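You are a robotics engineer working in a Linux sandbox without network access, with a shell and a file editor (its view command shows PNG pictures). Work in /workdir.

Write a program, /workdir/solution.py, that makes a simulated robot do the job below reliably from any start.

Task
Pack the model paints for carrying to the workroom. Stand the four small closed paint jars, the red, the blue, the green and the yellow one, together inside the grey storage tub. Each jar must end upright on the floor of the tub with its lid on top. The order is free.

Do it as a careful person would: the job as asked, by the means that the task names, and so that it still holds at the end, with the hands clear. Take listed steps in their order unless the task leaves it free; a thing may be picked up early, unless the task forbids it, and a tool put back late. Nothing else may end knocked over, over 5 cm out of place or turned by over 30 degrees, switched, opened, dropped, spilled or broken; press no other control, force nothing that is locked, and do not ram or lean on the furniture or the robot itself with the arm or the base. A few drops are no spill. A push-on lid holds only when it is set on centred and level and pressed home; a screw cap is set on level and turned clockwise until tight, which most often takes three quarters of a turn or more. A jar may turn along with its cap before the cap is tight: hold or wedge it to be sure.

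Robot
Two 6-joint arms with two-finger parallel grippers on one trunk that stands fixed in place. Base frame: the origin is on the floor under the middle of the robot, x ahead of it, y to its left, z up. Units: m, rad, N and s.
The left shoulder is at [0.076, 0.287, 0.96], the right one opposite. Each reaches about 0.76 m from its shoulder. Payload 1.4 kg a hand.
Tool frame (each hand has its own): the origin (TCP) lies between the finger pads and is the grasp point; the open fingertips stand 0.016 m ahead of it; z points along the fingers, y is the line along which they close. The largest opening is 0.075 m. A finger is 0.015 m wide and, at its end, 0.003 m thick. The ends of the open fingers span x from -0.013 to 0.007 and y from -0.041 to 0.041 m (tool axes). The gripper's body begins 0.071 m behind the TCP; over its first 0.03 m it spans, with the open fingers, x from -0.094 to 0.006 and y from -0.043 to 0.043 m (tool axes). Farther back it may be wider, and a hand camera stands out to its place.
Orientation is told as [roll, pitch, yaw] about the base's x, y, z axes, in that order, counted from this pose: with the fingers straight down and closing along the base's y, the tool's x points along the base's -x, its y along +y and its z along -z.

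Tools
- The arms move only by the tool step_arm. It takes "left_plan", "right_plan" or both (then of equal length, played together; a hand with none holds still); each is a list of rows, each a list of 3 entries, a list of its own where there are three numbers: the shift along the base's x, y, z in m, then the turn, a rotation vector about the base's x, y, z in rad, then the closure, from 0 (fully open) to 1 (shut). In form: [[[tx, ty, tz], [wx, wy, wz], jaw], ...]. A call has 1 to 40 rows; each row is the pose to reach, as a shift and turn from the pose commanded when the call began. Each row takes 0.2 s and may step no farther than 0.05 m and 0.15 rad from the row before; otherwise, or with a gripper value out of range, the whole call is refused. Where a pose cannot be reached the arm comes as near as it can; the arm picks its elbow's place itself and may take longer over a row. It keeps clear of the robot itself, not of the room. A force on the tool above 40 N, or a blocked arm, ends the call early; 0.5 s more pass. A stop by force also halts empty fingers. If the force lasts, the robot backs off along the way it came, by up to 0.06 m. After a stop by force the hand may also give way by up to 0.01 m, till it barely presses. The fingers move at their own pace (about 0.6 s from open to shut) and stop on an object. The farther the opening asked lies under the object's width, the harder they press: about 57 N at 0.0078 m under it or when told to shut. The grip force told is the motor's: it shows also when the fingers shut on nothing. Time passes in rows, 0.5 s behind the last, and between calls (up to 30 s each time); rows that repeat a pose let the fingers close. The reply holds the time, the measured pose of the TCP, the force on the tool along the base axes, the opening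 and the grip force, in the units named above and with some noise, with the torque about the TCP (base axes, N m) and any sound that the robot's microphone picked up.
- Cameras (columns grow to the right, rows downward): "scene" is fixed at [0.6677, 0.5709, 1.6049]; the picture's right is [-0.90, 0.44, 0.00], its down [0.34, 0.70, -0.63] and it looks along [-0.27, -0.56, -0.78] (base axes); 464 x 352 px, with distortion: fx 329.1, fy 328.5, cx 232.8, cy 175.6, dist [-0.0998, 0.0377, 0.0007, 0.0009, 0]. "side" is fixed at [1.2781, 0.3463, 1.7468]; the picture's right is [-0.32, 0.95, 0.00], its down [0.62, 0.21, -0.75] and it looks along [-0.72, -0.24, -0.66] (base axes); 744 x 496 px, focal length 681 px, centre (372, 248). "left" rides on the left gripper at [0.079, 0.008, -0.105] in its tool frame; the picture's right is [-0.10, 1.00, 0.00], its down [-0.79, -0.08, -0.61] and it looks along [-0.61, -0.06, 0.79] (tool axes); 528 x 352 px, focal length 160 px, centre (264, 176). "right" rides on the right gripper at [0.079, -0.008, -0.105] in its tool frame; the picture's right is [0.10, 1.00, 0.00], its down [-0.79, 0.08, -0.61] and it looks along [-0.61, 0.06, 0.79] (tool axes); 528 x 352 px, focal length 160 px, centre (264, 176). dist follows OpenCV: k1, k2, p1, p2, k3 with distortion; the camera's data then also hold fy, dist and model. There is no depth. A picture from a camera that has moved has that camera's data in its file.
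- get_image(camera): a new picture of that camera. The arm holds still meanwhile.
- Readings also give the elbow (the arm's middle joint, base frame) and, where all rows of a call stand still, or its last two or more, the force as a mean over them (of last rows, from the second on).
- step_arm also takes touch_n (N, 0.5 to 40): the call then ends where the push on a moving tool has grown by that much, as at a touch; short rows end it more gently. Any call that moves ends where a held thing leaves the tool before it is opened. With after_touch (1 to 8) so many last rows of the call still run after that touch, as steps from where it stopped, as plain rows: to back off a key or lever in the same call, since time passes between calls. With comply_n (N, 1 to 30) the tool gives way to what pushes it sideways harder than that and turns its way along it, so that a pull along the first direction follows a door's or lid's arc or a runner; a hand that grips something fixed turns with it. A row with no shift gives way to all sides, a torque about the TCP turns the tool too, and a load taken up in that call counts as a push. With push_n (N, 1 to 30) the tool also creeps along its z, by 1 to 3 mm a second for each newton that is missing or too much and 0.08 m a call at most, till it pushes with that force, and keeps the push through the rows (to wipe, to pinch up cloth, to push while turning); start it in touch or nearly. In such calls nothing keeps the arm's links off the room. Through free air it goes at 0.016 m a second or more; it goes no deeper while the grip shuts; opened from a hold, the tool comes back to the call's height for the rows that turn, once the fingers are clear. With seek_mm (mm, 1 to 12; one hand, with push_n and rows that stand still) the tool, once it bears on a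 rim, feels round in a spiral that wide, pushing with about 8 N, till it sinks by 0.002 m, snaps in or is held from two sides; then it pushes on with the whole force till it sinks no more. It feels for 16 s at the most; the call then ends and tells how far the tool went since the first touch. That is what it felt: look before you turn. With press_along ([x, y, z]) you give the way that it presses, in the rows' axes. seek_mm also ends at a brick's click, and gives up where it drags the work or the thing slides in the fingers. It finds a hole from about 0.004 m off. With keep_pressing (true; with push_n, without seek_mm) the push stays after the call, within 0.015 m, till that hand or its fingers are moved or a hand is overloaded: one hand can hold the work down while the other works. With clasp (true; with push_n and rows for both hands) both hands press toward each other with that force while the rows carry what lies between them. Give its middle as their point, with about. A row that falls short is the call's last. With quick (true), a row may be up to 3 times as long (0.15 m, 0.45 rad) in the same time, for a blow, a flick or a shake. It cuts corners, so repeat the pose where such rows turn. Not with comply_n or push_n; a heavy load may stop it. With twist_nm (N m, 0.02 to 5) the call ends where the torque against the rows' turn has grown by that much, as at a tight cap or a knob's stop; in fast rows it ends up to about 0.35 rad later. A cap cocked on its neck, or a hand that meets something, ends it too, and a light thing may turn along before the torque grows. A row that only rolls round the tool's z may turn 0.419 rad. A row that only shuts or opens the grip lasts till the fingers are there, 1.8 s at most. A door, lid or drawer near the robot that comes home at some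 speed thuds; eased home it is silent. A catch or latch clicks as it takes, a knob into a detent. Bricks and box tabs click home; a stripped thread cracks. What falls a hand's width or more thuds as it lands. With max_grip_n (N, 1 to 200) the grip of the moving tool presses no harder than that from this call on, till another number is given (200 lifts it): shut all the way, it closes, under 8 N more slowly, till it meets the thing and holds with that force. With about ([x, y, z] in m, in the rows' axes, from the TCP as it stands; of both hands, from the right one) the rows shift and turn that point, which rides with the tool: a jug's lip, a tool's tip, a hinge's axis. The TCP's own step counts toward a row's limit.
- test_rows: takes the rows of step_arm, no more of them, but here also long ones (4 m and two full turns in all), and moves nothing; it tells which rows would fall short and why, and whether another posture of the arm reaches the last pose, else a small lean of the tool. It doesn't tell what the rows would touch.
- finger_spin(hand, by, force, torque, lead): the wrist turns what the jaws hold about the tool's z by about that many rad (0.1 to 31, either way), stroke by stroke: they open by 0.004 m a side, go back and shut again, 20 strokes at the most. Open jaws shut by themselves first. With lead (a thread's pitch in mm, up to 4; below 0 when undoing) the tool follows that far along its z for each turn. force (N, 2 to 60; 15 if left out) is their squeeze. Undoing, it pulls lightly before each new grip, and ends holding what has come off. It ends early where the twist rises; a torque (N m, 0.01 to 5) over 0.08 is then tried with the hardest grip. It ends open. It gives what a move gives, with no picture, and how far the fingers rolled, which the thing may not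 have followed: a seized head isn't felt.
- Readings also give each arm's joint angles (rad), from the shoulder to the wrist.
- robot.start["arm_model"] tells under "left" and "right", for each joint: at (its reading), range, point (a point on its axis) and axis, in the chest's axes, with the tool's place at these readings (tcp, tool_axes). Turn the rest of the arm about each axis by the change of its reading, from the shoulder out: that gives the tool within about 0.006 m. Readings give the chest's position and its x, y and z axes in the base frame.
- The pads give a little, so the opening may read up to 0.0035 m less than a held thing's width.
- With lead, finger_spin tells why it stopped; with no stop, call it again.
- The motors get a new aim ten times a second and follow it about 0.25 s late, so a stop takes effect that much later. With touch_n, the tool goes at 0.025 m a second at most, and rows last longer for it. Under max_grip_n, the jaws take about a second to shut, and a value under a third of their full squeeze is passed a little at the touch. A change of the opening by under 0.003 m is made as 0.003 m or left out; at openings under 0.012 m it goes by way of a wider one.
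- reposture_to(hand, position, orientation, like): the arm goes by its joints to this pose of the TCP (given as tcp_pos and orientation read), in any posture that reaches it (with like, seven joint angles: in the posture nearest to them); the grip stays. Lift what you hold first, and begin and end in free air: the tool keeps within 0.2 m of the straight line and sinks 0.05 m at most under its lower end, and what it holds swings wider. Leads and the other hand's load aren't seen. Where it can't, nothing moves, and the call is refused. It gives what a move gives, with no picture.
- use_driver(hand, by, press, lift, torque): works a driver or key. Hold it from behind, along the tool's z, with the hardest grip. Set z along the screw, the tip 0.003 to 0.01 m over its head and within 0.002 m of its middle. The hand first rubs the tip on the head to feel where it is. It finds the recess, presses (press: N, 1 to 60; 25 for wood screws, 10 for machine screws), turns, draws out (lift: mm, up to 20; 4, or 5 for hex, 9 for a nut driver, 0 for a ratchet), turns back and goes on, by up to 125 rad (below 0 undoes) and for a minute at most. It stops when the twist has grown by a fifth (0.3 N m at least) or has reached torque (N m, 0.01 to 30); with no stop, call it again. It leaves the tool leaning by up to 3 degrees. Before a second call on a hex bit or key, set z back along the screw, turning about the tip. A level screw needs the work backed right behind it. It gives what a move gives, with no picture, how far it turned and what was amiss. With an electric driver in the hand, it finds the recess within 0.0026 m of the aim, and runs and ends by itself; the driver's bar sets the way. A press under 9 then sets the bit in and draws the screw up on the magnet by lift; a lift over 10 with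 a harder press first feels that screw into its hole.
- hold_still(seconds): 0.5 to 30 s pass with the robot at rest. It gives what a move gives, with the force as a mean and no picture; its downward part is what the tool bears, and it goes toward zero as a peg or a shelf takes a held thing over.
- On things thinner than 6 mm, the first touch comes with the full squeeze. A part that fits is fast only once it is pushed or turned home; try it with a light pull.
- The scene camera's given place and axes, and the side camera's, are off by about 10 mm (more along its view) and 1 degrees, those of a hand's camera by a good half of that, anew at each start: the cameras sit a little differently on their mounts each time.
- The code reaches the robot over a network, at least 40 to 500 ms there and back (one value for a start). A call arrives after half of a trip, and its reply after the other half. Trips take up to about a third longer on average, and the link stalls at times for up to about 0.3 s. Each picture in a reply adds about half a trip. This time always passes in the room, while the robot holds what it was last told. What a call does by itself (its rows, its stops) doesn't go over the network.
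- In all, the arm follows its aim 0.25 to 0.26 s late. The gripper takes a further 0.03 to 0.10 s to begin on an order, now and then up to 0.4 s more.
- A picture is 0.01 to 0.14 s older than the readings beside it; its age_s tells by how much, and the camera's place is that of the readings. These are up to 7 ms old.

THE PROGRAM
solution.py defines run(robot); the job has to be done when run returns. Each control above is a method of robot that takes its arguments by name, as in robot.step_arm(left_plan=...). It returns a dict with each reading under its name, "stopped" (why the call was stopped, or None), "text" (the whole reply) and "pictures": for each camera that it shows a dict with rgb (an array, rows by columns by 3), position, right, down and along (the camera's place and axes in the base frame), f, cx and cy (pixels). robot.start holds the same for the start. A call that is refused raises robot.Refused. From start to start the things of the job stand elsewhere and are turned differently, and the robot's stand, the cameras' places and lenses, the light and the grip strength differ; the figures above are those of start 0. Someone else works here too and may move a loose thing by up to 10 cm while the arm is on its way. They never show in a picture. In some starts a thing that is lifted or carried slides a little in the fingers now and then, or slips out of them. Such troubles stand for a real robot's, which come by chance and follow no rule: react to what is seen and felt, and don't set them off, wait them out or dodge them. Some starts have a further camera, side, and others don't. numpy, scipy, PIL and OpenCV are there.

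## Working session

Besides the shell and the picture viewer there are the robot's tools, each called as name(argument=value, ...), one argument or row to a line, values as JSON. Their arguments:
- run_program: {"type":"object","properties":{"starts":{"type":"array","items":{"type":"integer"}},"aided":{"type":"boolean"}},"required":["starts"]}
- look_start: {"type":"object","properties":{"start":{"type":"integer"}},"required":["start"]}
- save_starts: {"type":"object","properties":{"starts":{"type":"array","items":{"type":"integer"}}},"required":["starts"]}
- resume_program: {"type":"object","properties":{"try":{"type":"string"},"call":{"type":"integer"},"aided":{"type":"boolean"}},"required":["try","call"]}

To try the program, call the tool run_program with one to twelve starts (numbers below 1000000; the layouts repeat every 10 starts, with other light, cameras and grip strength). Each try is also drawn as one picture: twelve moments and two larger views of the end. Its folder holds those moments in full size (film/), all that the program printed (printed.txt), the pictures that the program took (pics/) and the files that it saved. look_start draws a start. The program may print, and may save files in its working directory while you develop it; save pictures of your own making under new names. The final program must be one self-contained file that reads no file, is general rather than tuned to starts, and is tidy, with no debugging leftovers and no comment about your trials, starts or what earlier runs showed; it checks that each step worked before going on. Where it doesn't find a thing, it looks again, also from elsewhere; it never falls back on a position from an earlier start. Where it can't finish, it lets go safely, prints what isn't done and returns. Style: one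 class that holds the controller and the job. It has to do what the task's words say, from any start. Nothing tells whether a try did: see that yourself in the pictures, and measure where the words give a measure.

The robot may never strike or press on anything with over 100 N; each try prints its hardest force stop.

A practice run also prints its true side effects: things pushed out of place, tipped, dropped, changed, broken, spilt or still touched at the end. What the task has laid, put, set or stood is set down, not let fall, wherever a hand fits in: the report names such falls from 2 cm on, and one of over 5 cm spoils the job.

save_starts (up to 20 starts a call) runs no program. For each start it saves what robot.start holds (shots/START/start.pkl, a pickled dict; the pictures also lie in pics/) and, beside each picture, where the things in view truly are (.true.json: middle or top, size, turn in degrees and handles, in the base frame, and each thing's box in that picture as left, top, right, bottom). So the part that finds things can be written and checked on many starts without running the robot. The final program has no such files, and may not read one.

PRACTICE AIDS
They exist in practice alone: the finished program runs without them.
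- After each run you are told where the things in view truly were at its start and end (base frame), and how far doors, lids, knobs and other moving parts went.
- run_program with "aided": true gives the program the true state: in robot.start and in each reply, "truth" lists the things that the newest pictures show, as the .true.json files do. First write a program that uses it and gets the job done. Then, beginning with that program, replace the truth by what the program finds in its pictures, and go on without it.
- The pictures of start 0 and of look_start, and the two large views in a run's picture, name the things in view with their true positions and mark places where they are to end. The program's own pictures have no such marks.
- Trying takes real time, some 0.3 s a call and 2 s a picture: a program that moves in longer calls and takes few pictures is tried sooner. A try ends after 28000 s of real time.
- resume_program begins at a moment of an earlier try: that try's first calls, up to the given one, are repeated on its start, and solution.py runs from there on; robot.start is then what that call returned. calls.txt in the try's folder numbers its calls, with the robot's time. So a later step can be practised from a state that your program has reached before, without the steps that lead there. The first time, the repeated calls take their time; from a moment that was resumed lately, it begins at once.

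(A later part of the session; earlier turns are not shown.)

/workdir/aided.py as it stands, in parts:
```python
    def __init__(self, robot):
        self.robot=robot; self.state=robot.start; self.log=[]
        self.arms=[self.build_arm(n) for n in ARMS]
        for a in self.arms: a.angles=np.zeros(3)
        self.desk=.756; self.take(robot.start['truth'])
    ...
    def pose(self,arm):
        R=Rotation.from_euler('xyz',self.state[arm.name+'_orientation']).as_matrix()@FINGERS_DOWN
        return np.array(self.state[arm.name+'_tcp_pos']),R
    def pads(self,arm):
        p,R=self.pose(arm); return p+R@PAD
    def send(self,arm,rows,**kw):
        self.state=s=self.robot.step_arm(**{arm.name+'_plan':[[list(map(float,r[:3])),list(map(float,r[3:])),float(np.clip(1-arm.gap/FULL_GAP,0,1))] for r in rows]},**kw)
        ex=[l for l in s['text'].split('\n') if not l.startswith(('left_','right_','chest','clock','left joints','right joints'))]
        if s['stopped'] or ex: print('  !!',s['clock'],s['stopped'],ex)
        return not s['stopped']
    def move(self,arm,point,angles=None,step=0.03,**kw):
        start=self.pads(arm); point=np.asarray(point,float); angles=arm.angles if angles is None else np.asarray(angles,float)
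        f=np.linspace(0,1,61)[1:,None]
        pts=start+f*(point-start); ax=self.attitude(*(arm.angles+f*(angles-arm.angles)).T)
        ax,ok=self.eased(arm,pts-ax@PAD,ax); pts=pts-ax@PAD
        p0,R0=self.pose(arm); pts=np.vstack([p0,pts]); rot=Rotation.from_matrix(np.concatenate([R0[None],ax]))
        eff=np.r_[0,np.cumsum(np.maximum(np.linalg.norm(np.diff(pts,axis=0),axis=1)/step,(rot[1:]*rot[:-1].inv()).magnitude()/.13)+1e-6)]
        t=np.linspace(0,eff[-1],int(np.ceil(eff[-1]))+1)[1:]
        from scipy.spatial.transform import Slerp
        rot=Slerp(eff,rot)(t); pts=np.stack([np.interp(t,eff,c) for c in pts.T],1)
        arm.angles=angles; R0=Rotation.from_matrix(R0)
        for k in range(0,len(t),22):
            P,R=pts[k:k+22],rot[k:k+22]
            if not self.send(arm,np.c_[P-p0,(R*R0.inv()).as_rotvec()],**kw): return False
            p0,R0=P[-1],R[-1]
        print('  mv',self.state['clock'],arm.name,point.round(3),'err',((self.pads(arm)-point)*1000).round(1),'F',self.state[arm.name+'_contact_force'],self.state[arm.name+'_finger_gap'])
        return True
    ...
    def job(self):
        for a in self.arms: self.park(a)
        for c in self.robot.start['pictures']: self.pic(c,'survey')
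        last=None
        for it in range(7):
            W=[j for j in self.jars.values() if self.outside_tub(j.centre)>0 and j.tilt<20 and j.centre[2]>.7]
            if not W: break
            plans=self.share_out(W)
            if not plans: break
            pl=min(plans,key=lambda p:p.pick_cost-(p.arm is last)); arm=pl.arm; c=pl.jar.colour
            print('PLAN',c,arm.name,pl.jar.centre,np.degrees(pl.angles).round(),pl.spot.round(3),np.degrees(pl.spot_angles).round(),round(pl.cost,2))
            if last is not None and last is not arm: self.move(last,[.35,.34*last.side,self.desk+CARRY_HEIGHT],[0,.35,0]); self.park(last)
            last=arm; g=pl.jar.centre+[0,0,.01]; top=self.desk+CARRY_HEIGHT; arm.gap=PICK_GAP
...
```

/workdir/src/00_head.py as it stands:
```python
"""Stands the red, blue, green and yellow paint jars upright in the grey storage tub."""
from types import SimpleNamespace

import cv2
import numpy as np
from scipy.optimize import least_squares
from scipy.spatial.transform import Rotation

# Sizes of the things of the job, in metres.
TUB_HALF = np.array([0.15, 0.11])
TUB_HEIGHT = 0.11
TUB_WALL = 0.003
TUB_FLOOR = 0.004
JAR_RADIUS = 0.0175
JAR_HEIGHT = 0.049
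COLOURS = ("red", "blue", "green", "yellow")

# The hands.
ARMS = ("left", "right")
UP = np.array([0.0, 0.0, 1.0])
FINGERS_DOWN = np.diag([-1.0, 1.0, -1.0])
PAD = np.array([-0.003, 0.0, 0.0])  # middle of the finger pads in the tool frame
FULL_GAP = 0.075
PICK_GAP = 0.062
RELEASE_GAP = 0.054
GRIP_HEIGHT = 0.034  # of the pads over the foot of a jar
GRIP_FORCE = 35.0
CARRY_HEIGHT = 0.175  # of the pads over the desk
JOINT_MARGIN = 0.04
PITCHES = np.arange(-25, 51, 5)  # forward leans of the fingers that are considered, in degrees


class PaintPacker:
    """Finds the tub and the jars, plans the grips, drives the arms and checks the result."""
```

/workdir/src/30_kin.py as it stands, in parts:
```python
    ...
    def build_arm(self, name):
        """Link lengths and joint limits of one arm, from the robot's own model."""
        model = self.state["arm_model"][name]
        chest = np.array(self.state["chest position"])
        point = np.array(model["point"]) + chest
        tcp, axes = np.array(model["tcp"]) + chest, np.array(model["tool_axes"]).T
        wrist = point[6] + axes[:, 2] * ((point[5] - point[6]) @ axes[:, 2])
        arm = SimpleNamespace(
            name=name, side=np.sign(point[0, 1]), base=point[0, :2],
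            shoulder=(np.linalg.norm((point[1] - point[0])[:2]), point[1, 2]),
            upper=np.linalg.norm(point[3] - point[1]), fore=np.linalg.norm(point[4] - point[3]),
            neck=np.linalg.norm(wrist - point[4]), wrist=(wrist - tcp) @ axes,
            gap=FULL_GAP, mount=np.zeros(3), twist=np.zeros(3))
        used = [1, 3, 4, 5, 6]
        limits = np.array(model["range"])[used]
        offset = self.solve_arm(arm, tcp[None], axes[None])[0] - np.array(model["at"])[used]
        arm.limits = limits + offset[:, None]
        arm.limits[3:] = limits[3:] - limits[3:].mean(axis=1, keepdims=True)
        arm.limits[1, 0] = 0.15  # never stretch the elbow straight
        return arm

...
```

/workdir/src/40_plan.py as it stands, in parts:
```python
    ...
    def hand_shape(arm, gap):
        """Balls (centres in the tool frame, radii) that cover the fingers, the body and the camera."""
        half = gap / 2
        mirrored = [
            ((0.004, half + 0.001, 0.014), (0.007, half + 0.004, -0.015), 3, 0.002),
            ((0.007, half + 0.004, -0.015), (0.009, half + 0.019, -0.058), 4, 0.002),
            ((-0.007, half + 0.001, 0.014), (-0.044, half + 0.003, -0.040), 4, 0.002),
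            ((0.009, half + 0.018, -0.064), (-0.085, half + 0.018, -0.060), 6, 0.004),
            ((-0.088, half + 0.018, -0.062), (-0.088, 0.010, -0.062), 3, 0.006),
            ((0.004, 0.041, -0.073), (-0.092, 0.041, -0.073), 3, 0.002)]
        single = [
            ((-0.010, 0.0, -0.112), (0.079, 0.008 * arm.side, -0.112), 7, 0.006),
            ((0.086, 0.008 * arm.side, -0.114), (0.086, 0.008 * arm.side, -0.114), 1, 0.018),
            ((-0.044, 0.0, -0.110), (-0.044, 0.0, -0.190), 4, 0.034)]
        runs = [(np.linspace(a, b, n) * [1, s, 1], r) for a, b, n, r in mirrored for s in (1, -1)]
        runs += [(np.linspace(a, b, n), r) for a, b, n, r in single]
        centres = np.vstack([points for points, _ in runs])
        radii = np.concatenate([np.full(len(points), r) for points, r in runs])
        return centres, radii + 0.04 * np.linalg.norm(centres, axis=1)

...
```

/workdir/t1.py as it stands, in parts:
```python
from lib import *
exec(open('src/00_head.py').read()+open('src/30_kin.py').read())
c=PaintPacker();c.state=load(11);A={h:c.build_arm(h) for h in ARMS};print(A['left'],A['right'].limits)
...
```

run_program(
  starts=[0,4],
  aided=true,
)

```text
start 0: the program ran to its end; ended at 221 s after 161 calls; force stops 0; side effects: none; picture: runs/003_start0/film.png
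truly, at the start (base frame, m): paint pot middle [0.403, -0.238, 0.78], turned -171.0 degrees; tub top [0.497, 0.007, 0.76], turned -11.0 degrees; paint pot middle [0.527, -0.233, 0.78], turned 68.0 degrees; paint pot middle [0.455, 0.176, 0.78], turned -91.0 degrees; paint pot middle [0.465, 0.38, 0.78], turned 46.0 degrees; storage tub middle [0.497, 0.007, 0.811], turned -11.0 degrees
truly, at the end (base frame, m): paint pot middle [0.517, -0.015, 0.784], turned -179.0 degrees; tub top [0.497, 0.007, 0.76], turned -11.0 degrees; paint pot middle [0.432, -0.052, 0.784], turned -168.0 degrees; paint pot middle [0.403, 0.048, 0.784], turned -177.0 degrees; paint pot middle [0.493, 0.081, 0.784], turned -71.0 degrees; storage tub middle [0.497, 0.007, 0.811], turned -11.0 degrees; desk lamp middle [0.705, -0.45, 1.041], turned 90.0 degrees
truly, parts that move: calculator zero key slides from 0 (shut) to 2 (open) mm: -0 at the start, -0 to -0 on the way, -0 at the end; calculator point key slides from 0 (shut) to 2 (open) mm: -0 at the start, -0 to -0 on the way, -0 at the end; calculator one key slides from 0 (shut) to 2 (open) mm: -0 at the start, -0 to -0 on the way, -0 at the end; calculator equals key slides from 0 (shut) to 2 (open) mm: -0 at the start, -0 to -0 on the way, -0 at the end; calculator plus key slides from 0 (shut) to 2 (open) mm: -0 at the start, -0 to -0 on the way, -0 at the end; calculator three key slides from 0 (shut) to 2 (open) mm: -0 at the start, -0 to -0 on the way, -0 at the end; calculator minus key slides from 0 (shut) to 2 (open) mm: -0 at the start, -0 to -0 on the way, -0 at the end; calculator two key slides from 0 (shut) to 2 (open) mm: -0 at the start, -0 to -0 on the way, -0 at the end
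  !! 25.2 stopped in row 7 (left hand): the held thing left the tool; the commanded pose is now the measured one ['stopped in row 7 (left hand): the held thing left the tool; the commanded pose is now
LOST yellow [0.462 0.379 0.78 ] 0
LOST yellow [0.462 0.379 0.78 ] 0
  !! 171.2 stopped in row 5 (right hand): the held thing left the tool; the commanded pose is now the measured one ['stopped in row 5 (right hand): the held thing left the tool; the commanded pose is 
LOST red [ 0.4   -0.239  0.78 ] 0
LOST red [ 0.4   -0.239  0.78 ] 0

start 4: the program ran to its end; ended at 224 s after 169 calls; force stops 0; side effects: none; picture: runs/003_start4/film.png
truly, at the start (base frame, m): paint pot middle [0.436, -0.206, 0.78], turned -173.0 degrees; tub top [0.58, 0.0, 0.76], turned 90.0 degrees; paint pot middle [0.586, -0.182, 0.78], turned -179.0 degrees; paint pot middle [0.592, 0.363, 0.78], turned 118.0 degrees; paint pot middle [0.5, 0.183, 0.78], turned 170.0 degrees; storage tub middle [0.58, 0.0, 0.811], turned 90.0 degrees
truly, at the end (base frame, m): paint pot middle [0.546, -0.112, 0.784], turned -2.0 degrees; tub top [0.58, 0.0, 0.76], turned 90.0 degrees; paint pot middle [0.549, -0.016, 0.784], turned -161.0 degrees; paint pot middle [0.654, 0.032, 0.784], turned 88.0 degrees; paint pot middle [0.555, 0.094, 0.784], turned -3.0 degrees
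truly, parts that move: desk lamp switch turns from 0 (shut) to 40 (open) degrees: -0 at the start, -0 to -0 on the way, -0 at the end; calculator plus key slides from 0 (shut) to 2 (open) mm: -0 at the start, -0 to -0 on the way, -0 at the end; calculator equals key slides from 0 (shut) to 2 (open) mm: -0 at the start, -0 to -0 on the way, -0 at the end; desk lamp arm turns from -15 (shut) to 35 (open) degrees: 0.1 at the start, 0.1 to 0.1 on the way, 0.1 at the end; calculator minus key slides from 0 (shut) to 2 (open) mm: -0 at the start, -0 to -0 on the way, -0 at the end; calculator point key slides from 0 (shut) to 2 (open) mm: -0 at the start, -0 to -0 on the way, -0 at the end; calculator three key slides from 0 (shut) to 2 (open) mm: -0 at the start, -0 to -0 on the way, -0 at the end; calculator zero key slides from 0 (shut) to 2 (open) mm: -0 at the start, -0 to -0 on the way, -0 at the end
  !! 53.6 None ["right hand out of reach, approached as far as the arm can: row 13 (row 13: the arm can't take that pose from this posture; short by 0.003 m and 0.07 rad)"]
  !! 54.7 None ["right hand out of reach, approached as far as the arm can: row 1 (row 1: the arm can't take that pose from this posture; short by 0.004 m and 0.105 rad)"]
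  !! 56.1 None ["right hand out of reach, approached as far as the arm can: row 1 (row 1: the arm can't take that pose from this posture; short by 0.002 m and 0.07 rad)"]
  !! 57.8 None ["right hand out of reach, approached as far as the arm can: row 2 (row 2: the arm can't take that pose from this posture; short by 0.002 m and 0.122 rad)"]
  !! 59.5 None ["right hand out of reach, approached as far as the arm can: row 2 (row 2: the arm can't take that pose from this posture; short by 0.002 m and 0.122 rad)"]
  !! 61.2 None ['right hand out of reach, approached as far as the arm can: row 2 (row 2: joint 4 at its end (1 is at the shoulder); short by 0.002 m and 0.07 rad)']
MOVED 89.3 red [ 0.552 -0.1    0.785] [ 0.539 -0.108  0.787] 14
  !! 197.7 None ['left hand out of reach, approached as far as the arm can: row 15 (row 15: joint 4 at its end (1 is at the shoulder); short by 0.004 m and 0.07 rad)']
  !! 198.8 None ['left hand out of reach, approached as far as the arm can: row 1 (row 1: joint 4 at its end (1 is at the shoulder); short by 0.004 m and 0.07 rad)']
```

```bash
cd /workdir; sed -n 1,32p runs/003_start0/out.txt | cut -c1-170; echo; sed -n 18,42p runs/003_start4/out.txt | cut -c1-170;  grep -h "lags\|set \|PLAN" runs/003_start?/out.txt | cut -c1-200
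```

```text
  mv 2.5 left [0.35 0.34 1.04] err [-4.2  1.1  0.5] F [-3.4, -2.1, -3.8] 0.0752
  mv 4.8 right [ 0.35 -0.34  1.04] err [-0.9 -0.6 -0.8] F [3.9, -0.9, 2.6] 0.0752
PLAN yellow left [0.465 0.38  0.78 ] [11. -5.  0.] [0.492 0.075 0.794] [-102.   -5.    0.] 0.73
  mv 11.5 left [0.465 0.38  0.931] err [ 6.6 -0.8  3.8] F [0.6, 0.0, 0.5] 0.062
  mv 14.5 left [0.465 0.38  0.845] err [-2.2 -2.   0.2] F [-3.8, -0.6, 1.1] 0.062
  mv 16.2 left [0.465 0.38  0.825] err [ 1.4 -0.3  2.2] F [-6.1, -1.6, 1.0] 0.062
  mv 18.4 left [0.465 0.38  0.79 ] err [1.6 0.9 0.4] F [0.5, -0.7, 1.5] 0.062
  mv 19.9 left [0.465 0.38  0.79 ] err [ 0.4  0.2 -1.4] F [-2.1, 0.4, 1.5] 0.062
  !! 25.2 stopped in row 7 (left hand): the held thing left the tool; the commanded pose is now the measured one ['stopped in row 7 (left hand): the held thing left the t
  jar-pads [   0.    0. -106.] 0
LOST yellow [0.462 0.379 0.78 ] 0
  mv 26.9 left [0.462 0.379 0.931] err [-0.9  0.4 -7.4] F [-3.1, 0.0, -4.7] 0.0748
LOST yellow [0.462 0.379 0.78 ] 0
PLAN yellow left [0.462 0.379 0.78 ] [11. -5.  0.] [0.492 0.075 0.794] [-102.   -5.    0.] 0.73
  mv 32.3 left [0.462 0.379 0.931] err [-0.3  0.1 -1.1] F [0.1, -0.5, -1.0] 0.0628
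  mv 35.3 left [0.462 0.379 0.845] err [ 2.7  0.8 15.1] F [-2.0, -1.3, 1.6] 0.0628
  mv 37.5 left [0.462 0.379 0.825] err [ 0.5 -0.1 -0.1] F [1.3, 0.0, 1.9] 0.0628
  mv 39.5 left [0.462 0.379 0.79 ] err [ 0.  -0.   0.3] F [1.5, 0.2, 1.5] 0.0628
  mv 41.0 left [0.462 0.379 0.79 ] err [-0.3 -0.   0. ] F [-1.9, -0.3, 1.2] 0.0628
  mv 46.2 left [0.462 0.379 0.931] err [ -2.6  -2.4 -17. ] F [-2.3, -0.5, -3.4] 0.0344
  jar-pads [  1.  -1. -10.] 0
  mv 50.8 left [0.492 0.075 0.931] err [-1.9  1.5 12.4] F [-10.7, 8.8, -4.4] 0.0344
  jar-pads [  0.   4. -13.] 8
  mv 53.5 left [0.492 0.075 0.819] err [ 4.5 -1.1  5.9] F [4.3, -2.4, 1.6] 0.0344
  jar-pads [ -1.   6. -14.] 1
  mv 55.0 left [0.492 0.075 0.808] err [-0.4  0.1 -3.3] F [-0.3, 0.5, 0.6] 0.0344
  lags [(-1.2, -0.2), (1.6, 1.5), (4.3, 1.6), (8.0, 3.8)] z-spot 0.0027
  set [0.493 0.081 0.785] 1
  mv 66.1 left [0.492 0.076 0.931] err [ -2.1   1.5 -14.6] F [9.6, -6.8, 0.4] 0.0544
PLAN green left [0.455 0.176 0.78 ] [ 68. -10.   0.] [0.397 0.043 0.794] [-22. -10.   0.] 1.42
  mv 76.0 left [0.455 0.176 0.931] err [-0.3 -0.7  4.7] F [9.0, -1.8, 1.5] 0.0624
  mv 79.0 left [0.455 0.176 0.845] err [ 2.6 -0.9 10.2] F [0.7, -0.5, 2.0] 0.0624

  mv 48.6 right [ 0.548 -0.105  0.931] err [ -1.4  -1.4 -16.3] F [-3.8, -2.3, -4.0] 0.054
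PLAN blue right [ 0.586 -0.182  0.78 ] [-92. -10.   0.] [ 0.547 -0.017  0.794] [-75. -10.   6.] 4.85
  !! 53.6 None ["right hand out of reach, approached as far as the arm can: row 13 (row 13: the arm can't take that pose from this posture; short by 0.003 m and 0.07 rad)
  !! 54.7 None ["right hand out of reach, approached as far as the arm can: row 1 (row 1: the arm can't take that pose from this posture; short by 0.004 m and 0.105 rad)"
  mv 54.7 right [ 0.586 -0.182  0.931] err [-20.5  38.    5.1] F [1.7, 0.6, 0.4] 0.0619
  !! 56.1 None ["right hand out of reach, approached as far as the arm can: row 1 (row 1: the arm can't take that pose from this posture; short by 0.002 m and 0.07 rad)"]
  mv 56.1 right [ 0.586 -0.182  0.845] err [-23.3  36.6  80.9] F [4.1, 0.6, -0.2] 0.0619
  !! 57.8 None ["right hand out of reach, approached as far as the arm can: row 2 (row 2: the arm can't take that pose from this posture; short by 0.002 m and 0.122 rad)"
  mv 57.8 right [ 0.586 -0.182  0.825] err [-24.   36.5  98.9] F [1.7, 1.5, -1.1] 0.0619
  !! 59.5 None ["right hand out of reach, approached as far as the arm can: row 2 (row 2: the arm can't take that pose from this posture; short by 0.002 m and 0.122 rad)"
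  mv 59.5 right [ 0.586 -0.182  0.79 ] err [-26.4  34.8 132.7] F [6.5, 2.7, 0.5] 0.0619
  !! 61.2 None ['right hand out of reach, approached as far as the arm can: row 2 (row 2: joint 4 at its end (1 is at the shoulder); short by 0.002 m and 0.07 rad)']
  mv 61.2 right [ 0.586 -0.182  0.79 ] err [-26.5  34.8 143.4] F [0.2, 0.1, 0.5] 0.0619
  mv 67.9 right [ 0.586 -0.182  0.931] err [ 0.8 -0.8  0.6] F [0.2, 0.4, 0.2] 0.0002
  jar-pads [  -1.    1. -152.] 0
  mv 71.0 right [ 0.547 -0.017  0.931] err [-0.3 -2.2 -3.2] F [5.5, 2.3, 2.0] 0.0002
  jar-pads [  39. -162. -148.] 0
  mv 73.6 right [ 0.547 -0.017  0.819] err [-0.6  0.6  7.9] F [4.0, 2.2, 1.0] 0.0002
  jar-pads [  40. -165.  -47.] 0
  mv 75.1 right [ 0.547 -0.017  0.808] err [0.3 0.8 0.2] F [-3.9, -2.2, 0.6] 0.0002
  lags [(-1.3, 0.6), (-0.6, 1.2), (0.8, 1.2), (-2.0, -0.5), (0.2, 1.5), (3.2, 0.1), (1.6, 1.3), (5.0, 3.3), (8.8, 4.6)] z-spot -0.013
  set [ 0.586 -0.182  0.78 ] 0
MOVED 89.3 red [ 0.552 -0.1    0.785] [ 0.539 -0.108  0.787] 14
  mv 92.5 right [ 0.553 -0.013  0.931] err [ -5.6  -3.8 -23.5] F [-5.4, -2.5, -3.1] 0.0538
PLAN blue right [ 0.586 -0.182  0.78 ] [-92. -10.   0.] [ 0.547 -0.017  0.794] [-75. -10.   6.] 4.75
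PLAN yellow left [0.465 0.38  0.78 ] [11. -5.  0.] [0.492 0.075 0.794] [-102.   -5.    0.] 0.73
PLAN yellow left [0.462 0.379 0.78 ] [11. -5.  0.] [0.492 0.075 0.794] [-102.   -5.    0.] 0.73
  lags [(-1.2, -0.2), (1.6, 1.5), (4.3, 1.6), (8.0, 3.8)] z-spot 0.0027
  set [0.493 0.081 0.785] 1
PLAN green left [0.455 0.176 0.78 ] [ 68. -10.   0.] [0.397 0.043 0.794] [-22. -10.   0.] 1.42
  lags [(3.7, 7.8), (7.3, 7.7)] z-spot 0.0268
  set [0.402 0.048 0.786] 4
PLAN blue right [ 0.527 -0.233  0.78 ] [-42.  -5.   0.] [ 0.433 -0.048  0.794] [79. -5.  0.] 0.74
  lags [(1.4, 1.0), (1.4, 0.7), (1.2, 1.1), (0.9, 1.5), (3.8, 1.7), (7.6, 2.7)] z-spot -0.0026
  set [ 0.431 -0.053  0.785] 1
PLAN red right [ 0.403 -0.238  0.78 ] [10. 15.  0.] [ 0.511 -0.013  0.794] [ 3. 15.  0.] 0.79
PLAN red right [ 0.4   -0.239  0.78 ] [10. 15.  0.] [ 0.511 -0.013  0.794] [ 3. 15.  0.] 0.79
  lags [(2.1, 0.2), (1.9, 0.2), (1.8, 0.5), (4.2, 1.0), (5.8, 3.1), (9.5, 5.0)] z-spot 0.0008
  set [ 0.517 -0.014  0.785] 1
PLAN red right [ 0.436 -0.206  0.78 ] [-86.   0.   0.] [ 0.547 -0.105  0.794] [82.  0. -6.] 3.27
  lags [(-4.0, 0.1), (-4.9, -0.3), (-1.0, -0.1), (1.0, 1.0), (5.1, 2.7), (8.9, 3.1)] z-spot -0.0018
  set [ 0.55  -0.1    0.786] 7
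PLAN blue right [ 0.586 -0.182  0.78 ] [-92. -10.   0.] [ 0.547 -0.017  0.794] [-75. -10.   6.] 4.85
  lags [(-1.3, 0.6), (-0.6, 1.2), (0.8, 1.2), (-2.0, -0.5), (0.2, 1.5), (3.2, 0.1), (1.6, 1.3), (5.0, 3.3), (8.8, 4.6)] z-spot -0.013
  set [ 0.586 -0.182  0.78 ] 0
PLAN blue right [ 0.586 -0.182  0.78 ] [-92. -10.   0.] [ 0.547 -0.017  0.794] [-75. -10.   6.] 4.75
  lags [(-0.3, 0.1), (-1.3, 0.0), (1.9, 1.6), (2.6, 0.0), (5.4, 0.3), (4.6, 2.0), (8.9, 3.3)] z-spot -0.0045
  set [ 0.546 -0.017  0.786] 7
PLAN green left [0.592 0.363 0.78 ] [ 7. 35.  0.] [0.646 0.035 0.794] [-24.  40.   6.] 4.83
  lags [(3.7, 1.1), (1.5, 1.1), (3.5, 0.4), (6.5, 1.7), (10.3, 2.7)] z-spot 0.0022
  set [0.651 0.031 0.787] 9
PLAN yellow left [0.5   0.183 0.78 ] [90. -5.  0.] [0.547 0.105 0.794] [-82.   0.   6.] 4.38
  lags [(3.1, 0.0), (2.0, 0.6), (1.4, -0.4), (4.5, 0.8), (8.0, 3.3)] z-spot 0.0052
  set [0.548 0.099 0.787] 12
```

View /workdir/runs/003_start4/film.png

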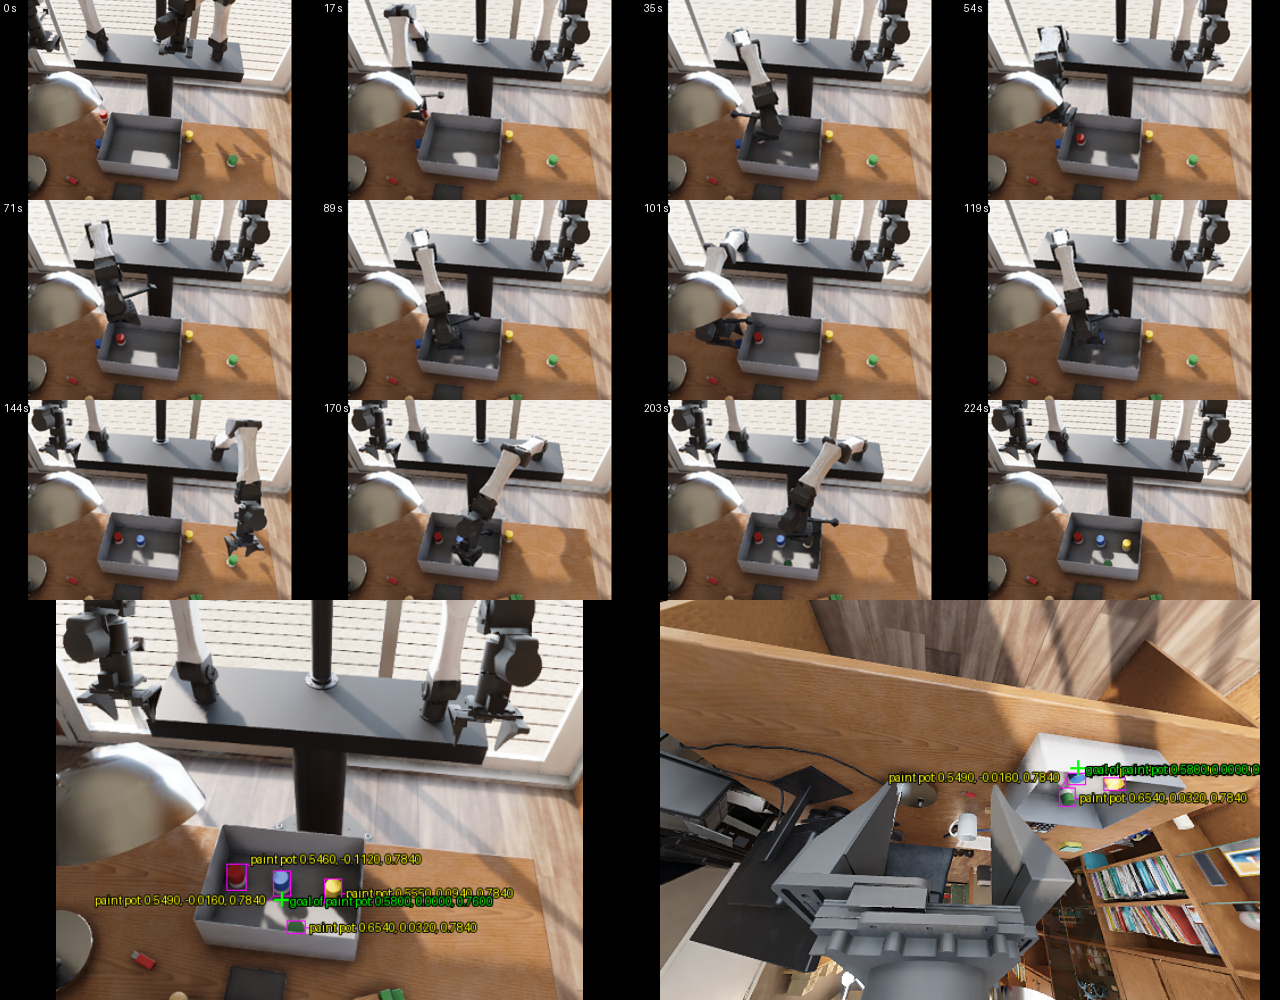

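```bash
cd /workdir
python3 - <<'E'
p='src/30_kin.py';s=open(p).read()
s=s.replace("0.15  # never","0.25  # never")
open(p,'w').write(s)
p='src/40_plan.py';s=open(p).read()
s=s.replace("((-0.007, half + 0.001, 0.014), (-0.044, half + 0.003, -0.040), 4, 0.002)","((-0.010, half + 0.001, 0.014), (-0.080, half + 0.003, -0.055), 6, 0.002)")
open(p,'w').write(s)
p='aided.py';s=open(p).read()
s=s.replace("for a in self.arms: a.angles=np.zeros(3)","for a in self.arms: a.angles=np.zeros(3); a.cmd=self.pose(a)")
s=s.replace("        return not s['stopped']\n","""        r=np.array(rows[-1],float); arm.cmd=(arm.cmd[0]+r[:3],Rotation.from_rotvec(r[3:]).as_matrix()@arm.cmd[1])
        if s['stopped'] or 'out of reach' in s['text']: arm.cmd=self.pose(arm)
        return not s['stopped']
""")
s=s.replace("start=self.pads(arm);","start=arm.cmd[0]+arm.cmd[1]@PAD;").replace("p0,R0=self.pose(arm);","p0,R0=arm.cmd;")
s=s.replace("""        print('  mv',self.state['clock'],arm.name,point.round(3),'err',""","""        e1=((self.pads(arm)-point)*1000).round(1)
        if not self.send(arm,np.zeros((1,6))): return False
        print('  mv',self.state['clock'],arm.name,point.round(3),'err',e1,np.degrees(Rotation.from_matrix(self.pose(arm)[1]@arm.cmd[1].T).as_rotvec()).round(1),""")
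s=s.replace("for it in range(7)","for it in range(9)")
open(p,'w').write(s)
E
cat src/00_head.py src/30_kin.py src/40_plan.py aided.py > solution.py; python3 -c "import solution"
```

```text
(no output)
```

run_program(
  starts=[1,2,3,5,6,7,8,9,10,14],
  aided=true,
)

```text
start 1: the program ran to its end; ended at 234 s after 187 calls; force stops 0; side effects: none; picture: runs/004_start1/film.png
truly, at the start (base frame, m): paint pot middle [0.521, -0.285, 0.78], turned 73.0 degrees; tub top [0.426, -0.022, 0.76], turned -10.0 degrees; paint pot middle [0.419, -0.286, 0.78], turned 122.0 degrees; paint pot middle [0.55, 0.305, 0.78], turned 57.0 degrees; paint pot middle [0.379, 0.28, 0.78], turned -86.0 degrees; storage tub middle [0.426, -0.022, 0.811], turned -10.0 degrees
truly, at the end (base frame, m): paint pot middle [0.486, -0.108, 0.784], turned -116.0 degrees; tub top [0.426, -0.022, 0.76], turned -10.0 degrees; paint pot middle [0.365, -0.087, 0.784], turned -160.0 degrees; paint pot middle [0.429, -0.008, 0.784], turned 33.0 degrees; paint pot middle [0.325, 0.01, 0.784], turned -100.0 degrees; desk lamp middle [0.655, -0.4, 1.041], turned 90.0 degrees; storage tub middle [0.426, -0.022, 0.811], turned -10.0 degrees; usb stick middle [0.64, -0.21, 0.76], turned 160.0 degrees; model lorry middle [0.67, 0.25, 0.776], turned 110.0 degrees; desk lamp switch middle [0.692, -0.37, 0.783], turned to -0.0 degrees (shut 0.0, open 40.0)
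truly, parts that move: desk lamp switch turns from 0 (shut) to 40 (open) degrees: -0 at the start, -0 to -0 on the way, -0 at the end; calculator zero key slides from 0 (shut) to 2 (open) mm: -0 at the start, -0 to -0 on the way, -0 at the end; calculator point key slides from 0 (shut) to 2 (open) mm: -0 at the start, -0 to -0 on the way, -0 at the end; calculator one key slides from 0 (shut) to 2 (open) mm: -0 at the start, -0 to -0 on the way, -0 at the end; calculator equals key slides from 0 (shut) to 2 (open) mm: -0 at the start, -0 to -0 on the way, -0 at the end; calculator two key slides from 0 (shut) to 2 (open) mm: -0 at the start, -0 to -0 on the way, -0 at the end; calculator four key slides from 0 (shut) to 2 (open) mm: -0 at the start, -0 to -0 on the way, -0 at the end; calculator plus key slides from 0 (shut) to 2 (open) mm: -0 at the start, -0 to -0 on the way, -0 at the end
MOVED 170.5 red [ 0.521 -0.285  0.78 ] [ 0.51  -0.196  0.78 ] 0

start 2: the program ran to its end; ended at 193 s after 176 calls; force stops 0; side effects: none; picture: runs/004_start2/film.png
truly, at the start (base frame, m): paint pot middle [0.453, -0.402, 0.78], turned -66.0 degrees; tub top [0.549, 0.032, 0.76], turned 172.0 degrees; paint pot middle [0.623, -0.353, 0.78], turned -145.0 degrees; paint pot middle [0.521, 0.275, 0.78], turned -7.0 degrees; paint pot middle [0.558, 0.397, 0.78], turned 91.0 degrees; storage tub middle [0.549, 0.032, 0.811], turned 172.0 degrees
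truly, at the end (base frame, m): paint pot middle [0.473, -0.025, 0.784], turned 28.0 degrees; tub top [0.549, 0.032, 0.76], turned 172.0 degrees; paint pot middle [0.564, 0.029, 0.784], turned -121.0 degrees; paint pot middle [0.449, 0.065, 0.784], turned -30.0 degrees; paint pot middle [0.528, 0.099, 0.784], turned -103.0 degrees; storage tub middle [0.549, 0.032, 0.811], turned 172.0 degrees
truly, parts that move: desk lamp switch turns from 0 (shut) to 40 (open) degrees: -0 at the start, -0 to -0 on the way, -0 at the end; calculator plus key slides from 0 (shut) to 2 (open) mm: -0 at the start, -0 to -0 on the way, -0 at the end; calculator equals key slides from 0 (shut) to 2 (open) mm: -0 at the start, -0 to -0 on the way, -0 at the end; calculator point key slides from 0 (shut) to 2 (open) mm: -0 at the start, -0 to -0 on the way, -0 at the end; calculator zero key slides from 0 (shut) to 2 (open) mm: -0 at the start, -0 to -0 on the way, -0 at the end; calculator minus key slides from 0 (shut) to 2 (open) mm: -0 at the start, -0 to -0 on the way, -0 at the end; calculator three key slides from 0 (shut) to 2 (open) mm: -0 at the start, -0 to -0 on the way, -0 at the end; desk lamp arm turns from -15 (shut) to 35 (open) degrees: 0.1 at the start, 0.1 to 0.1 on the way, 0.1 at the end

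start 3: the program ran to its end; ended at 246 s after 201 calls; force stops 0; side effects: none; picture: runs/004_start3/film.png
truly, at the start (base frame, m): paint pot middle [0.483, -0.383, 0.78], turned -32.0 degrees; tub top [0.514, -0.084, 0.76], turned -95.0 degrees; paint pot middle [0.461, -0.283, 0.78], turned -178.0 degrees; paint pot middle [0.558, 0.17, 0.78], turned 75.0 degrees; paint pot middle [0.369, 0.315, 0.78], turned -86.0 degrees; storage tub middle [0.514, -0.084, 0.811], turned -95.0 degrees
truly, at the end (base frame, m): paint pot middle [0.447, -0.148, 0.784], turned -14.0 degrees; tub top [0.514, -0.084, 0.76], turned -95.0 degrees; paint pot middle [0.54, -0.189, 0.784], turned 3.0 degrees; paint pot middle [0.515, -0.098, 0.784], turned 13.0 degrees; paint pot middle [0.491, 0.028, 0.784], turned 178.0 degrees; storage tub middle [0.514, -0.084, 0.811], turned -95.0 degrees; usb stick middle [0.69, -0.31, 0.76], turned 160.0 degrees
truly, parts that move: calculator equals key slides from 0 (shut) to 2 (open) mm: -0 at the start, -0 to -0 on the way, -0 at the end; calculator plus key slides from 0 (shut) to 2 (open) mm: -0 at the start, -0 to -0 on the way, -0 at the end; calculator point key slides from 0 (shut) to 2 (open) mm: -0 at the start, -0 to -0 on the way, -0 at the end; calculator zero key slides from 0 (shut) to 2 (open) mm: -0 at the start, -0 to -0 on the way, -0 at the end; calculator three key slides from 0 (shut) to 2 (open) mm: -0 at the start, -0 to -0 on the way, -0 at the end; calculator minus key slides from 0 (shut) to 2 (open) mm: -0 at the start, -0 to -0 on the way, -0 at the end; calculator two key slides from 0 (shut) to 2 (open) mm: -0 at the start, -0 to -0 on the way, -0 at the end; calculator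 one key slides from 0 (shut) to 2 (open) mm: -0 at the start, -0 to -0 on the way, -0 at the end
TUB MOVED 49.1 [ 0.514      -0.084      -1.65806279] [ 0.514      -0.084      -1.67551608]
TUB MOVED 97.0 [ 0.514      -0.084      -1.67551608] [ 0.514      -0.084      -1.65806279]
TUB MOVED 152.3 [ 0.514      -0.084      -1.65806279] [ 0.514      -0.084      -1.67551608]
  !! 181.2 stopped in row 5 (right hand): the held thing left the tool; the commanded pose is now the measured one ['stopped in row 5 (right hand): the held thing left the tool; the commanded pose is 
LOST blue [ 0.455 -0.284  0.78 ] 0
LOST blue [ 0.455 -0.284  0.78 ] 0
TUB MOVED 230.5 [ 0.514      -0.084      -1.67551608] [ 0.514      -0.084      -1.65806279]

start 5: the program ran to its end; ended at 193 s after 187 calls; force stops 0; side effects: none; picture: runs/004_start5/film.png
truly, at the start (base frame, m): paint pot middle [0.449, -0.231, 0.78], turned 85.0 degrees; tub top [0.472, -0.003, 0.76], turned -5.0 degrees; paint pot middle [0.595, -0.254, 0.78], turned -142.0 degrees; paint pot middle [0.515, 0.362, 0.78], turned -157.0 degrees; paint pot middle [0.537, 0.217, 0.78], turned 92.0 degrees; storage tub middle [0.472, -0.003, 0.811], turned -5.0 degrees
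truly, at the end (base frame, m): paint pot middle [0.418, -0.05, 0.784], turned -126.0 degrees; tub top [0.472, -0.003, 0.76], turned -5.0 degrees; paint pot middle [0.511, -0.026, 0.784], turned -140.0 degrees; paint pot middle [0.442, 0.063, 0.784], turned 74.0 degrees; paint pot middle [0.531, 0.056, 0.784], turned -45.0 degrees; storage tub middle [0.472, -0.003, 0.811], turned -5.0 degrees; desk lamp middle [0.705, -0.45, 1.041], turned 90.0 degrees
truly, parts that move: desk lamp switch turns from 0 (shut) to 40 (open) degrees: -0 at the start, -0 to -0 on the way, -0 at the end; desk lamp arm turns from -15 (shut) to 35 (open) degrees: 0.1 at the start, 0.1 to 0.1 on the way, 0.1 at the end; calculator plus key slides from 0 (shut) to 2 (open) mm: -0 at the start, -0 to -0 on the way, -0 at the end; calculator minus key slides from 0 (shut) to 2 (open) mm: -0 at the start, -0 to -0 on the way, -0 at the end; calculator equals key slides from 0 (shut) to 2 (open) mm: -0 at the start, -0 to -0 on the way, -0 at the end; calculator point key slides from 0 (shut) to 2 (open) mm: -0 at the start, -0 to -0 on the way, -0 at the end; calculator zero key slides from 0 (shut) to 2 (open) mm: -0 at the start, -0 to -0 on the way, -0 at the end; calculator three key slides from 0 (shut) to 2 (open) mm: -0 at the start, -0 to -0 on the way, -0 at the end
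MOVED 14.5 red [ 0.449 -0.231  0.78 ] [ 0.506 -0.178  0.78 ] 0

start 6: the program ran to its end; ended at 193 s after 178 calls; force stops 0; side effects: none; picture: runs/004_start6/film.png
truly, at the start (base frame, m): paint pot middle [0.439, -0.262, 0.78], turned 38.0 degrees; tub top [0.421, 0.018, 0.76], turned -175.0 degrees; paint pot middle [0.508, -0.289, 0.78], turned 146.0 degrees; paint pot middle [0.551, 0.203, 0.78], turned -64.0 degrees; paint pot middle [0.449, 0.173, 0.78], turned -88.0 degrees; storage tub middle [0.421, 0.018, 0.811], turned -175.0 degrees
truly, at the end (base frame, m): paint pot middle [0.439, -0.006, 0.784], turned 38.0 degrees; tub top [0.421, 0.018, 0.76], turned -175.0 degrees; paint pot middle [0.359, -0.027, 0.784], turned -152.0 degrees; paint pot middle [0.487, 0.091, 0.784], turned 162.0 degrees; paint pot middle [0.348, 0.073, 0.784], turned 103.0 degrees; desk lamp middle [0.655, -0.45, 1.041], turned 90.0 degrees; usb stick middle [0.64, -0.26, 0.76], turned 160.0 degrees; storage tub middle [0.421, 0.018, 0.811], turned -175.0 degrees; desk lamp switch middle [0.692, -0.42, 0.783], turned to -0.0 degrees (shut 0.0, open 40.0); model lorry middle [0.67, 0.2, 0.776], turned 110.0 degrees; desk lamp arm middle [0.646, -0.134, 1.292], turned to 0.1 degrees (shut -15.0, open 35.0)
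truly, parts that move: desk lamp switch turns from 0 (shut) to 40 (open) degrees: -0 at the start, -0 to -0 on the way, -0 at the end; desk lamp arm turns from -15 (shut) to 35 (open) degrees: 0.1 at the start, 0.1 to 0.1 on the way, 0.1 at the end; calculator plus key slides from 0 (shut) to 2 (open) mm: -0 at the start, -0 to -0 on the way, -0 at the end; calculator minus key slides from 0 (shut) to 2 (open) mm: -0 at the start, -0 to -0 on the way, -0 at the end; calculator equals key slides from 0 (shut) to 2 (open) mm: -0 at the start, -0 to -0 on the way, -0 at the end; calculator point key slides from 0 (shut) to 2 (open) mm: -0 at the start, -0 to -0 on the way, -0 at the end; calculator zero key slides from 0 (shut) to 2 (open) mm: -0 at the start, -0 to -0 on the way, -0 at the end; calculator three key slides from 0 (shut) to 2 (open) mm: -0 at the start, -0 to -0 on the way, -0 at the end

start 7: the program ran to its end; ended at 255 s after 187 calls; force stops 0; side effects: none; picture: runs/004_start7/film.png
truly, at the start (base frame, m): paint pot middle [0.559, -0.297, 0.78], turned 78.0 degrees; tub top [0.429, 0.026, 0.76], turned -89.0 degrees; paint pot middle [0.513, -0.195, 0.78], turned -142.0 degrees; paint pot middle [0.562, 0.227, 0.78], turned -147.0 degrees; paint pot middle [0.499, 0.351, 0.78], turned 172.0 degrees; storage tub middle [0.429, 0.026, 0.811], turned -89.0 degrees; computer power button middle [0.642, -0.575, 0.891], slid to -0.0 (shut 0.0, open 0.002); desk lamp middle [0.655, -0.45, 1.041], turned 90.0 degrees
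truly, at the end (base frame, m): paint pot middle [0.446, 0.013, 0.784], turned -134.0 degrees; tub top [0.429, 0.026, 0.76], turned -89.0 degrees; paint pot middle [0.449, -0.074, 0.784], turned -11.0 degrees; paint pot middle [0.395, 0.094, 0.784], turned 122.0 degrees; paint pot middle [0.366, -0.011, 0.784], turned 165.0 degrees; computer power button middle [0.642, -0.575, 0.891], slid to -0.0 (shut 0.0, open 0.002); storage tub middle [0.429, 0.026, 0.811], turned -89.0 degrees; desk lamp middle [0.655, -0.45, 1.041], turned 90.0 degrees; usb stick middle [0.64, -0.26, 0.76], turned 160.0 degrees; desk lamp switch middle [0.692, -0.42, 0.783], turned to -0.0 degrees (shut 0.0, open 40.0); model lorry middle [0.67, 0.2, 0.776], turned 110.0 degrees; desk lamp arm middle [0.646, -0.134, 1.292], turned to 0.1 degrees (shut -15.0, open 35.0)
truly, parts that move: computer power button slides from 0 (shut) to 2 (open) mm: -0 at the start, -0 to -0 on the way, -0 at the end; desk lamp switch turns from 0 (shut) to 40 (open) degrees: -0 at the start, -0 to -0 on the way, -0 at the end; desk lamp arm turns from -15 (shut) to 35 (open) degrees: 0.1 at the start, 0.1 to 0.1 on the way, 0.1 at the end; calculator zero key slides from 0 (shut) to 2 (open) mm: -0 at the start, -0 to -0 on the way, -0 at the end; calculator point key slides from 0 (shut) to 2 (open) mm: -0 at the start, -0 to -0 on the way, -0 at the end; calculator one key slides from 0 (shut) to 2 (open) mm: -0 at the start, -0 to -0 on the way, -0 at the end; calculator equals key slides from 0 (shut) to 2 (open) mm: -0 at the start, -0 to -0 on the way, -0 at the end; calculator two key slides from 0 (shut) to 2 (open) mm: -0 at the start, -0 to -0 on the way, -0 at the end
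MOVED 74.7 green [0.562 0.227 0.78 ] [0.513 0.25  0.78 ] 0

start 8: the program ran to its end; ended at 214 s after 184 calls; force stops 0; side effects: none; picture: runs/004_start8/film.png
truly, at the start (base frame, m): paint pot middle [0.414, -0.396, 0.78], turned 18.0 degrees; tub top [0.478, -0.034, 0.76], turned -14.0 degrees; paint pot middle [0.546, -0.359, 0.78], turned 66.0 degrees; paint pot middle [0.435, 0.219, 0.78], turned 172.0 degrees; paint pot middle [0.466, 0.163, 0.78], turned -93.0 degrees; storage tub middle [0.478, -0.034, 0.811], turned -14.0 degrees
truly, at the end (base frame, m): paint pot middle [0.392, -0.082, 0.784], turned 96.0 degrees; tub top [0.478, -0.034, 0.76], turned -14.0 degrees; paint pot middle [0.489, -0.055, 0.784], turned 58.0 degrees; paint pot middle [0.382, 0.0, 0.784], turned 63.0 degrees; paint pot middle [0.465, 0.024, 0.784], turned 128.0 degrees; storage tub middle [0.478, -0.034, 0.811], turned -14.0 degrees; desk lamp middle [0.705, -0.45, 1.041], turned 90.0 degrees
truly, parts that move: desk lamp switch turns from 0 (shut) to 40 (open) degrees: -0 at the start, -0 to -0 on the way, -0 at the end; desk lamp arm turns from -15 (shut) to 35 (open) degrees: 0.1 at the start, 0.1 to 0.1 on the way, 0.1 at the end; calculator plus key slides from 0 (shut) to 2 (open) mm: -0 at the start, -0 to -0 on the way, -0 at the end; calculator equals key slides from 0 (shut) to 2 (open) mm: -0 at the start, -0 to -0 on the way, -0 at the end; calculator point key slides from 0 (shut) to 2 (open) mm: -0 at the start, -0 to -0 on the way, -0 at the end; calculator minus key slides from 0 (shut) to 2 (open) mm: -0 at the start, -0 to -0 on the way, -0 at the end; calculator zero key slides from 0 (shut) to 2 (open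) mm: -0 at the start, -0 to -0 on the way, -0 at the end; calculator three key slides from 0 (shut) to 2 (open) mm: -0 at the start, -0 to -0 on the way, -0 at the end
MOVED 157.9 yellow [0.466 0.163 0.78 ] [0.514 0.136 0.78 ] 0

start 9: the program ran to its end; ended at 198 s after 189 calls; force stops 0; side effects: none; picture: runs/004_start9/film.png
truly, at the start (base frame, m): paint pot middle [0.511, -0.373, 0.78], turned -3.0 degrees; tub top [0.508, -0.034, 0.76], turned 93.0 degrees; paint pot middle [0.543, -0.261, 0.78], turned -152.0 degrees; paint pot middle [0.572, 0.242, 0.78], turned 66.0 degrees; paint pot middle [0.418, 0.175, 0.78], turned -31.0 degrees; storage tub middle [0.508, -0.034, 0.811], turned 93.0 degrees
truly, at the end (base frame, m): paint pot middle [0.49, -0.053, 0.784], turned 65.0 degrees; tub top [0.508, -0.034, 0.76], turned 93.0 degrees; paint pot middle [0.5, -0.138, 0.784], turned 18.0 degrees; paint pot middle [0.438, 0.014, 0.784], turned -15.0 degrees; paint pot middle [0.541, 0.055, 0.784], turned 152.0 degrees; storage tub middle [0.508, -0.034, 0.811], turned 93.0 degrees; usb stick middle [0.69, -0.31, 0.76], turned 160.0 degrees
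truly, parts that move: desk lamp switch turns from 0 (shut) to 40 (open) degrees: -0 at the start, -0 to -0 on the way, -0 at the end; desk lamp arm turns from -15 (shut) to 35 (open) degrees: 0.1 at the start, 0.1 to 0.1 on the way, 0.1 at the end; calculator plus key slides from 0 (shut) to 2 (open) mm: -0 at the start, -0 to -0 on the way, -0 at the end; calculator equals key slides from 0 (shut) to 2 (open) mm: -0 at the start, -0 to -0 on the way, -0 at the end; calculator point key slides from 0 (shut) to 2 (open) mm: -0 at the start, -0 to -0 on the way, -0 at the end; calculator zero key slides from 0 (shut) to 2 (open) mm: -0 at the start, -0 to -0 on the way, -0 at the end; calculator minus key slides from 0 (shut) to 2 (open) mm: -0 at the start, -0 to -0 on the way, -0 at the end; calculator three key slides from 0 (shut) to 2 (open) mm: -0 at the start, -0 to -0 on the way, -0 at the end
MOVED 56.0 blue [ 0.543 -0.261  0.78 ] [ 0.458 -0.236  0.78 ] 0

start 10: the program ran to its end; ended at 189 s after 187 calls; force stops 0; side effects: none; picture: runs/004_start10/film.png
truly, at the start (base frame, m): paint pot middle [0.403, -0.238, 0.78], turned -171.0 degrees; tub top [0.497, 0.007, 0.76], turned -11.0 degrees; paint pot middle [0.527, -0.233, 0.78], turned 68.0 degrees; paint pot middle [0.455, 0.176, 0.78], turned -91.0 degrees; paint pot middle [0.465, 0.38, 0.78], turned 46.0 degrees; storage tub middle [0.497, 0.007, 0.811], turned -11.0 degrees
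truly, at the end (base frame, m): paint pot middle [0.53, -0.016, 0.784], turned 180.0 degrees; tub top [0.497, 0.007, 0.76], turned -11.0 degrees; paint pot middle [0.45, -0.056, 0.784], turned -172.0 degrees; paint pot middle [0.397, 0.031, 0.784], turned -131.0 degrees; paint pot middle [0.492, 0.082, 0.784], turned -68.0 degrees; storage tub middle [0.497, 0.007, 0.811], turned -11.0 degrees; desk lamp middle [0.705, -0.45, 1.041], turned 90.0 degrees
truly, parts that move: calculator zero key slides from 0 (shut) to 2 (open) mm: -0 at the start, -0 to -0 on the way, -0 at the end; calculator point key slides from 0 (shut) to 2 (open) mm: -0 at the start, -0 to -0 on the way, -0 at the end; calculator one key slides from 0 (shut) to 2 (open) mm: -0 at the start, -0 to -0 on the way, -0 at the end; calculator equals key slides from 0 (shut) to 2 (open) mm: -0 at the start, -0 to -0 on the way, -0 at the end; calculator two key slides from 0 (shut) to 2 (open) mm: -0 at the start, -0 to -0 on the way, -0 at the end; calculator plus key slides from 0 (shut) to 2 (open) mm: -0 at the start, -0 to -0 on the way, -0 at the end; calculator three key slides from 0 (shut) to 2 (open) mm: -0 at the start, -0 to -0 on the way, -0 at the end; calculator minus key slides from 0 (shut) to 2 (open) mm: -0 at the start, -0 to -0 on the way, -0 at the end
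MOVED 57.0 green [0.455 0.176 0.78 ] [0.413 0.216 0.78 ] 0

start 14: the program ran to its end; ended at 232 s after 226 calls; force stops 0; side effects: none; picture: runs/004_start14/film.png
truly, at the start (base frame, m): paint pot middle [0.436, -0.206, 0.78], turned -173.0 degrees; tub top [0.58, 0.0, 0.76], turned 90.0 degrees; paint pot middle [0.586, -0.182, 0.78], turned -179.0 degrees; paint pot middle [0.592, 0.363, 0.78], turned 118.0 degrees; paint pot middle [0.5, 0.183, 0.78], turned 170.0 degrees; storage tub middle [0.58, 0.0, 0.811], turned 90.0 degrees
truly, at the end (base frame, m): paint pot middle [0.553, -0.105, 0.784], turned -1.0 degrees; tub top [0.58, 0.001, 0.76], turned 90.0 degrees; paint pot middle [0.586, 0.085, 0.784], turned 145.0 degrees; paint pot middle [0.615, -0.023, 0.784], turned 68.0 degrees; paint pot middle [0.55, 0.018, 0.784], turned 154.0 degrees
truly, parts that move: desk lamp switch turns from 0 (shut) to 40 (open) degrees: -0 at the start, -0 to -0 on the way, -0 at the end; calculator plus key slides from 0 (shut) to 2 (open) mm: -0 at the start, -0 to -0 on the way, -0 at the end; calculator equals key slides from 0 (shut) to 2 (open) mm: -0 at the start, -0 to -0 on the way, -0 at the end; calculator minus key slides from 0 (shut) to 2 (open) mm: -0 at the start, -0 to -0 on the way, -0 at the end; calculator point key slides from 0 (shut) to 2 (open) mm: -0 at the start, -0 to -0 on the way, -0 at the end; desk lamp arm turns from -15 (shut) to 35 (open) degrees: 0.1 at the start, 0.1 to 0.1 on the way, 0.1 at the end; calculator three key slides from 0 (shut) to 2 (open) mm: -0 at the start, -0 to -0 on the way, -0 at the end; calculator zero key slides from 0 (shut) to 2 (open) mm: -0 at the start,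 -0 to -0 on the way, -0 at the end
  !! 24.3 stopped in row 5 (right hand): the held thing left the tool; the commanded pose is now the measured one ['stopped in row 5 (right hand): the held thing left the tool; the commanded pose is n
LOST red [ 0.428 -0.206  0.78 ] 0
LOST red [ 0.428 -0.206  0.78 ] 0
  !! 90.4 stopped in row 8 (right hand): the held thing left the tool; the commanded pose is now the measured one ['stopped in row 8 (right hand): the held thing left the tool; the commanded pose is n
LOST blue [ 0.584 -0.184  0.78 ] 0
LOST blue [ 0.584 -0.184  0.78 ] 0
```

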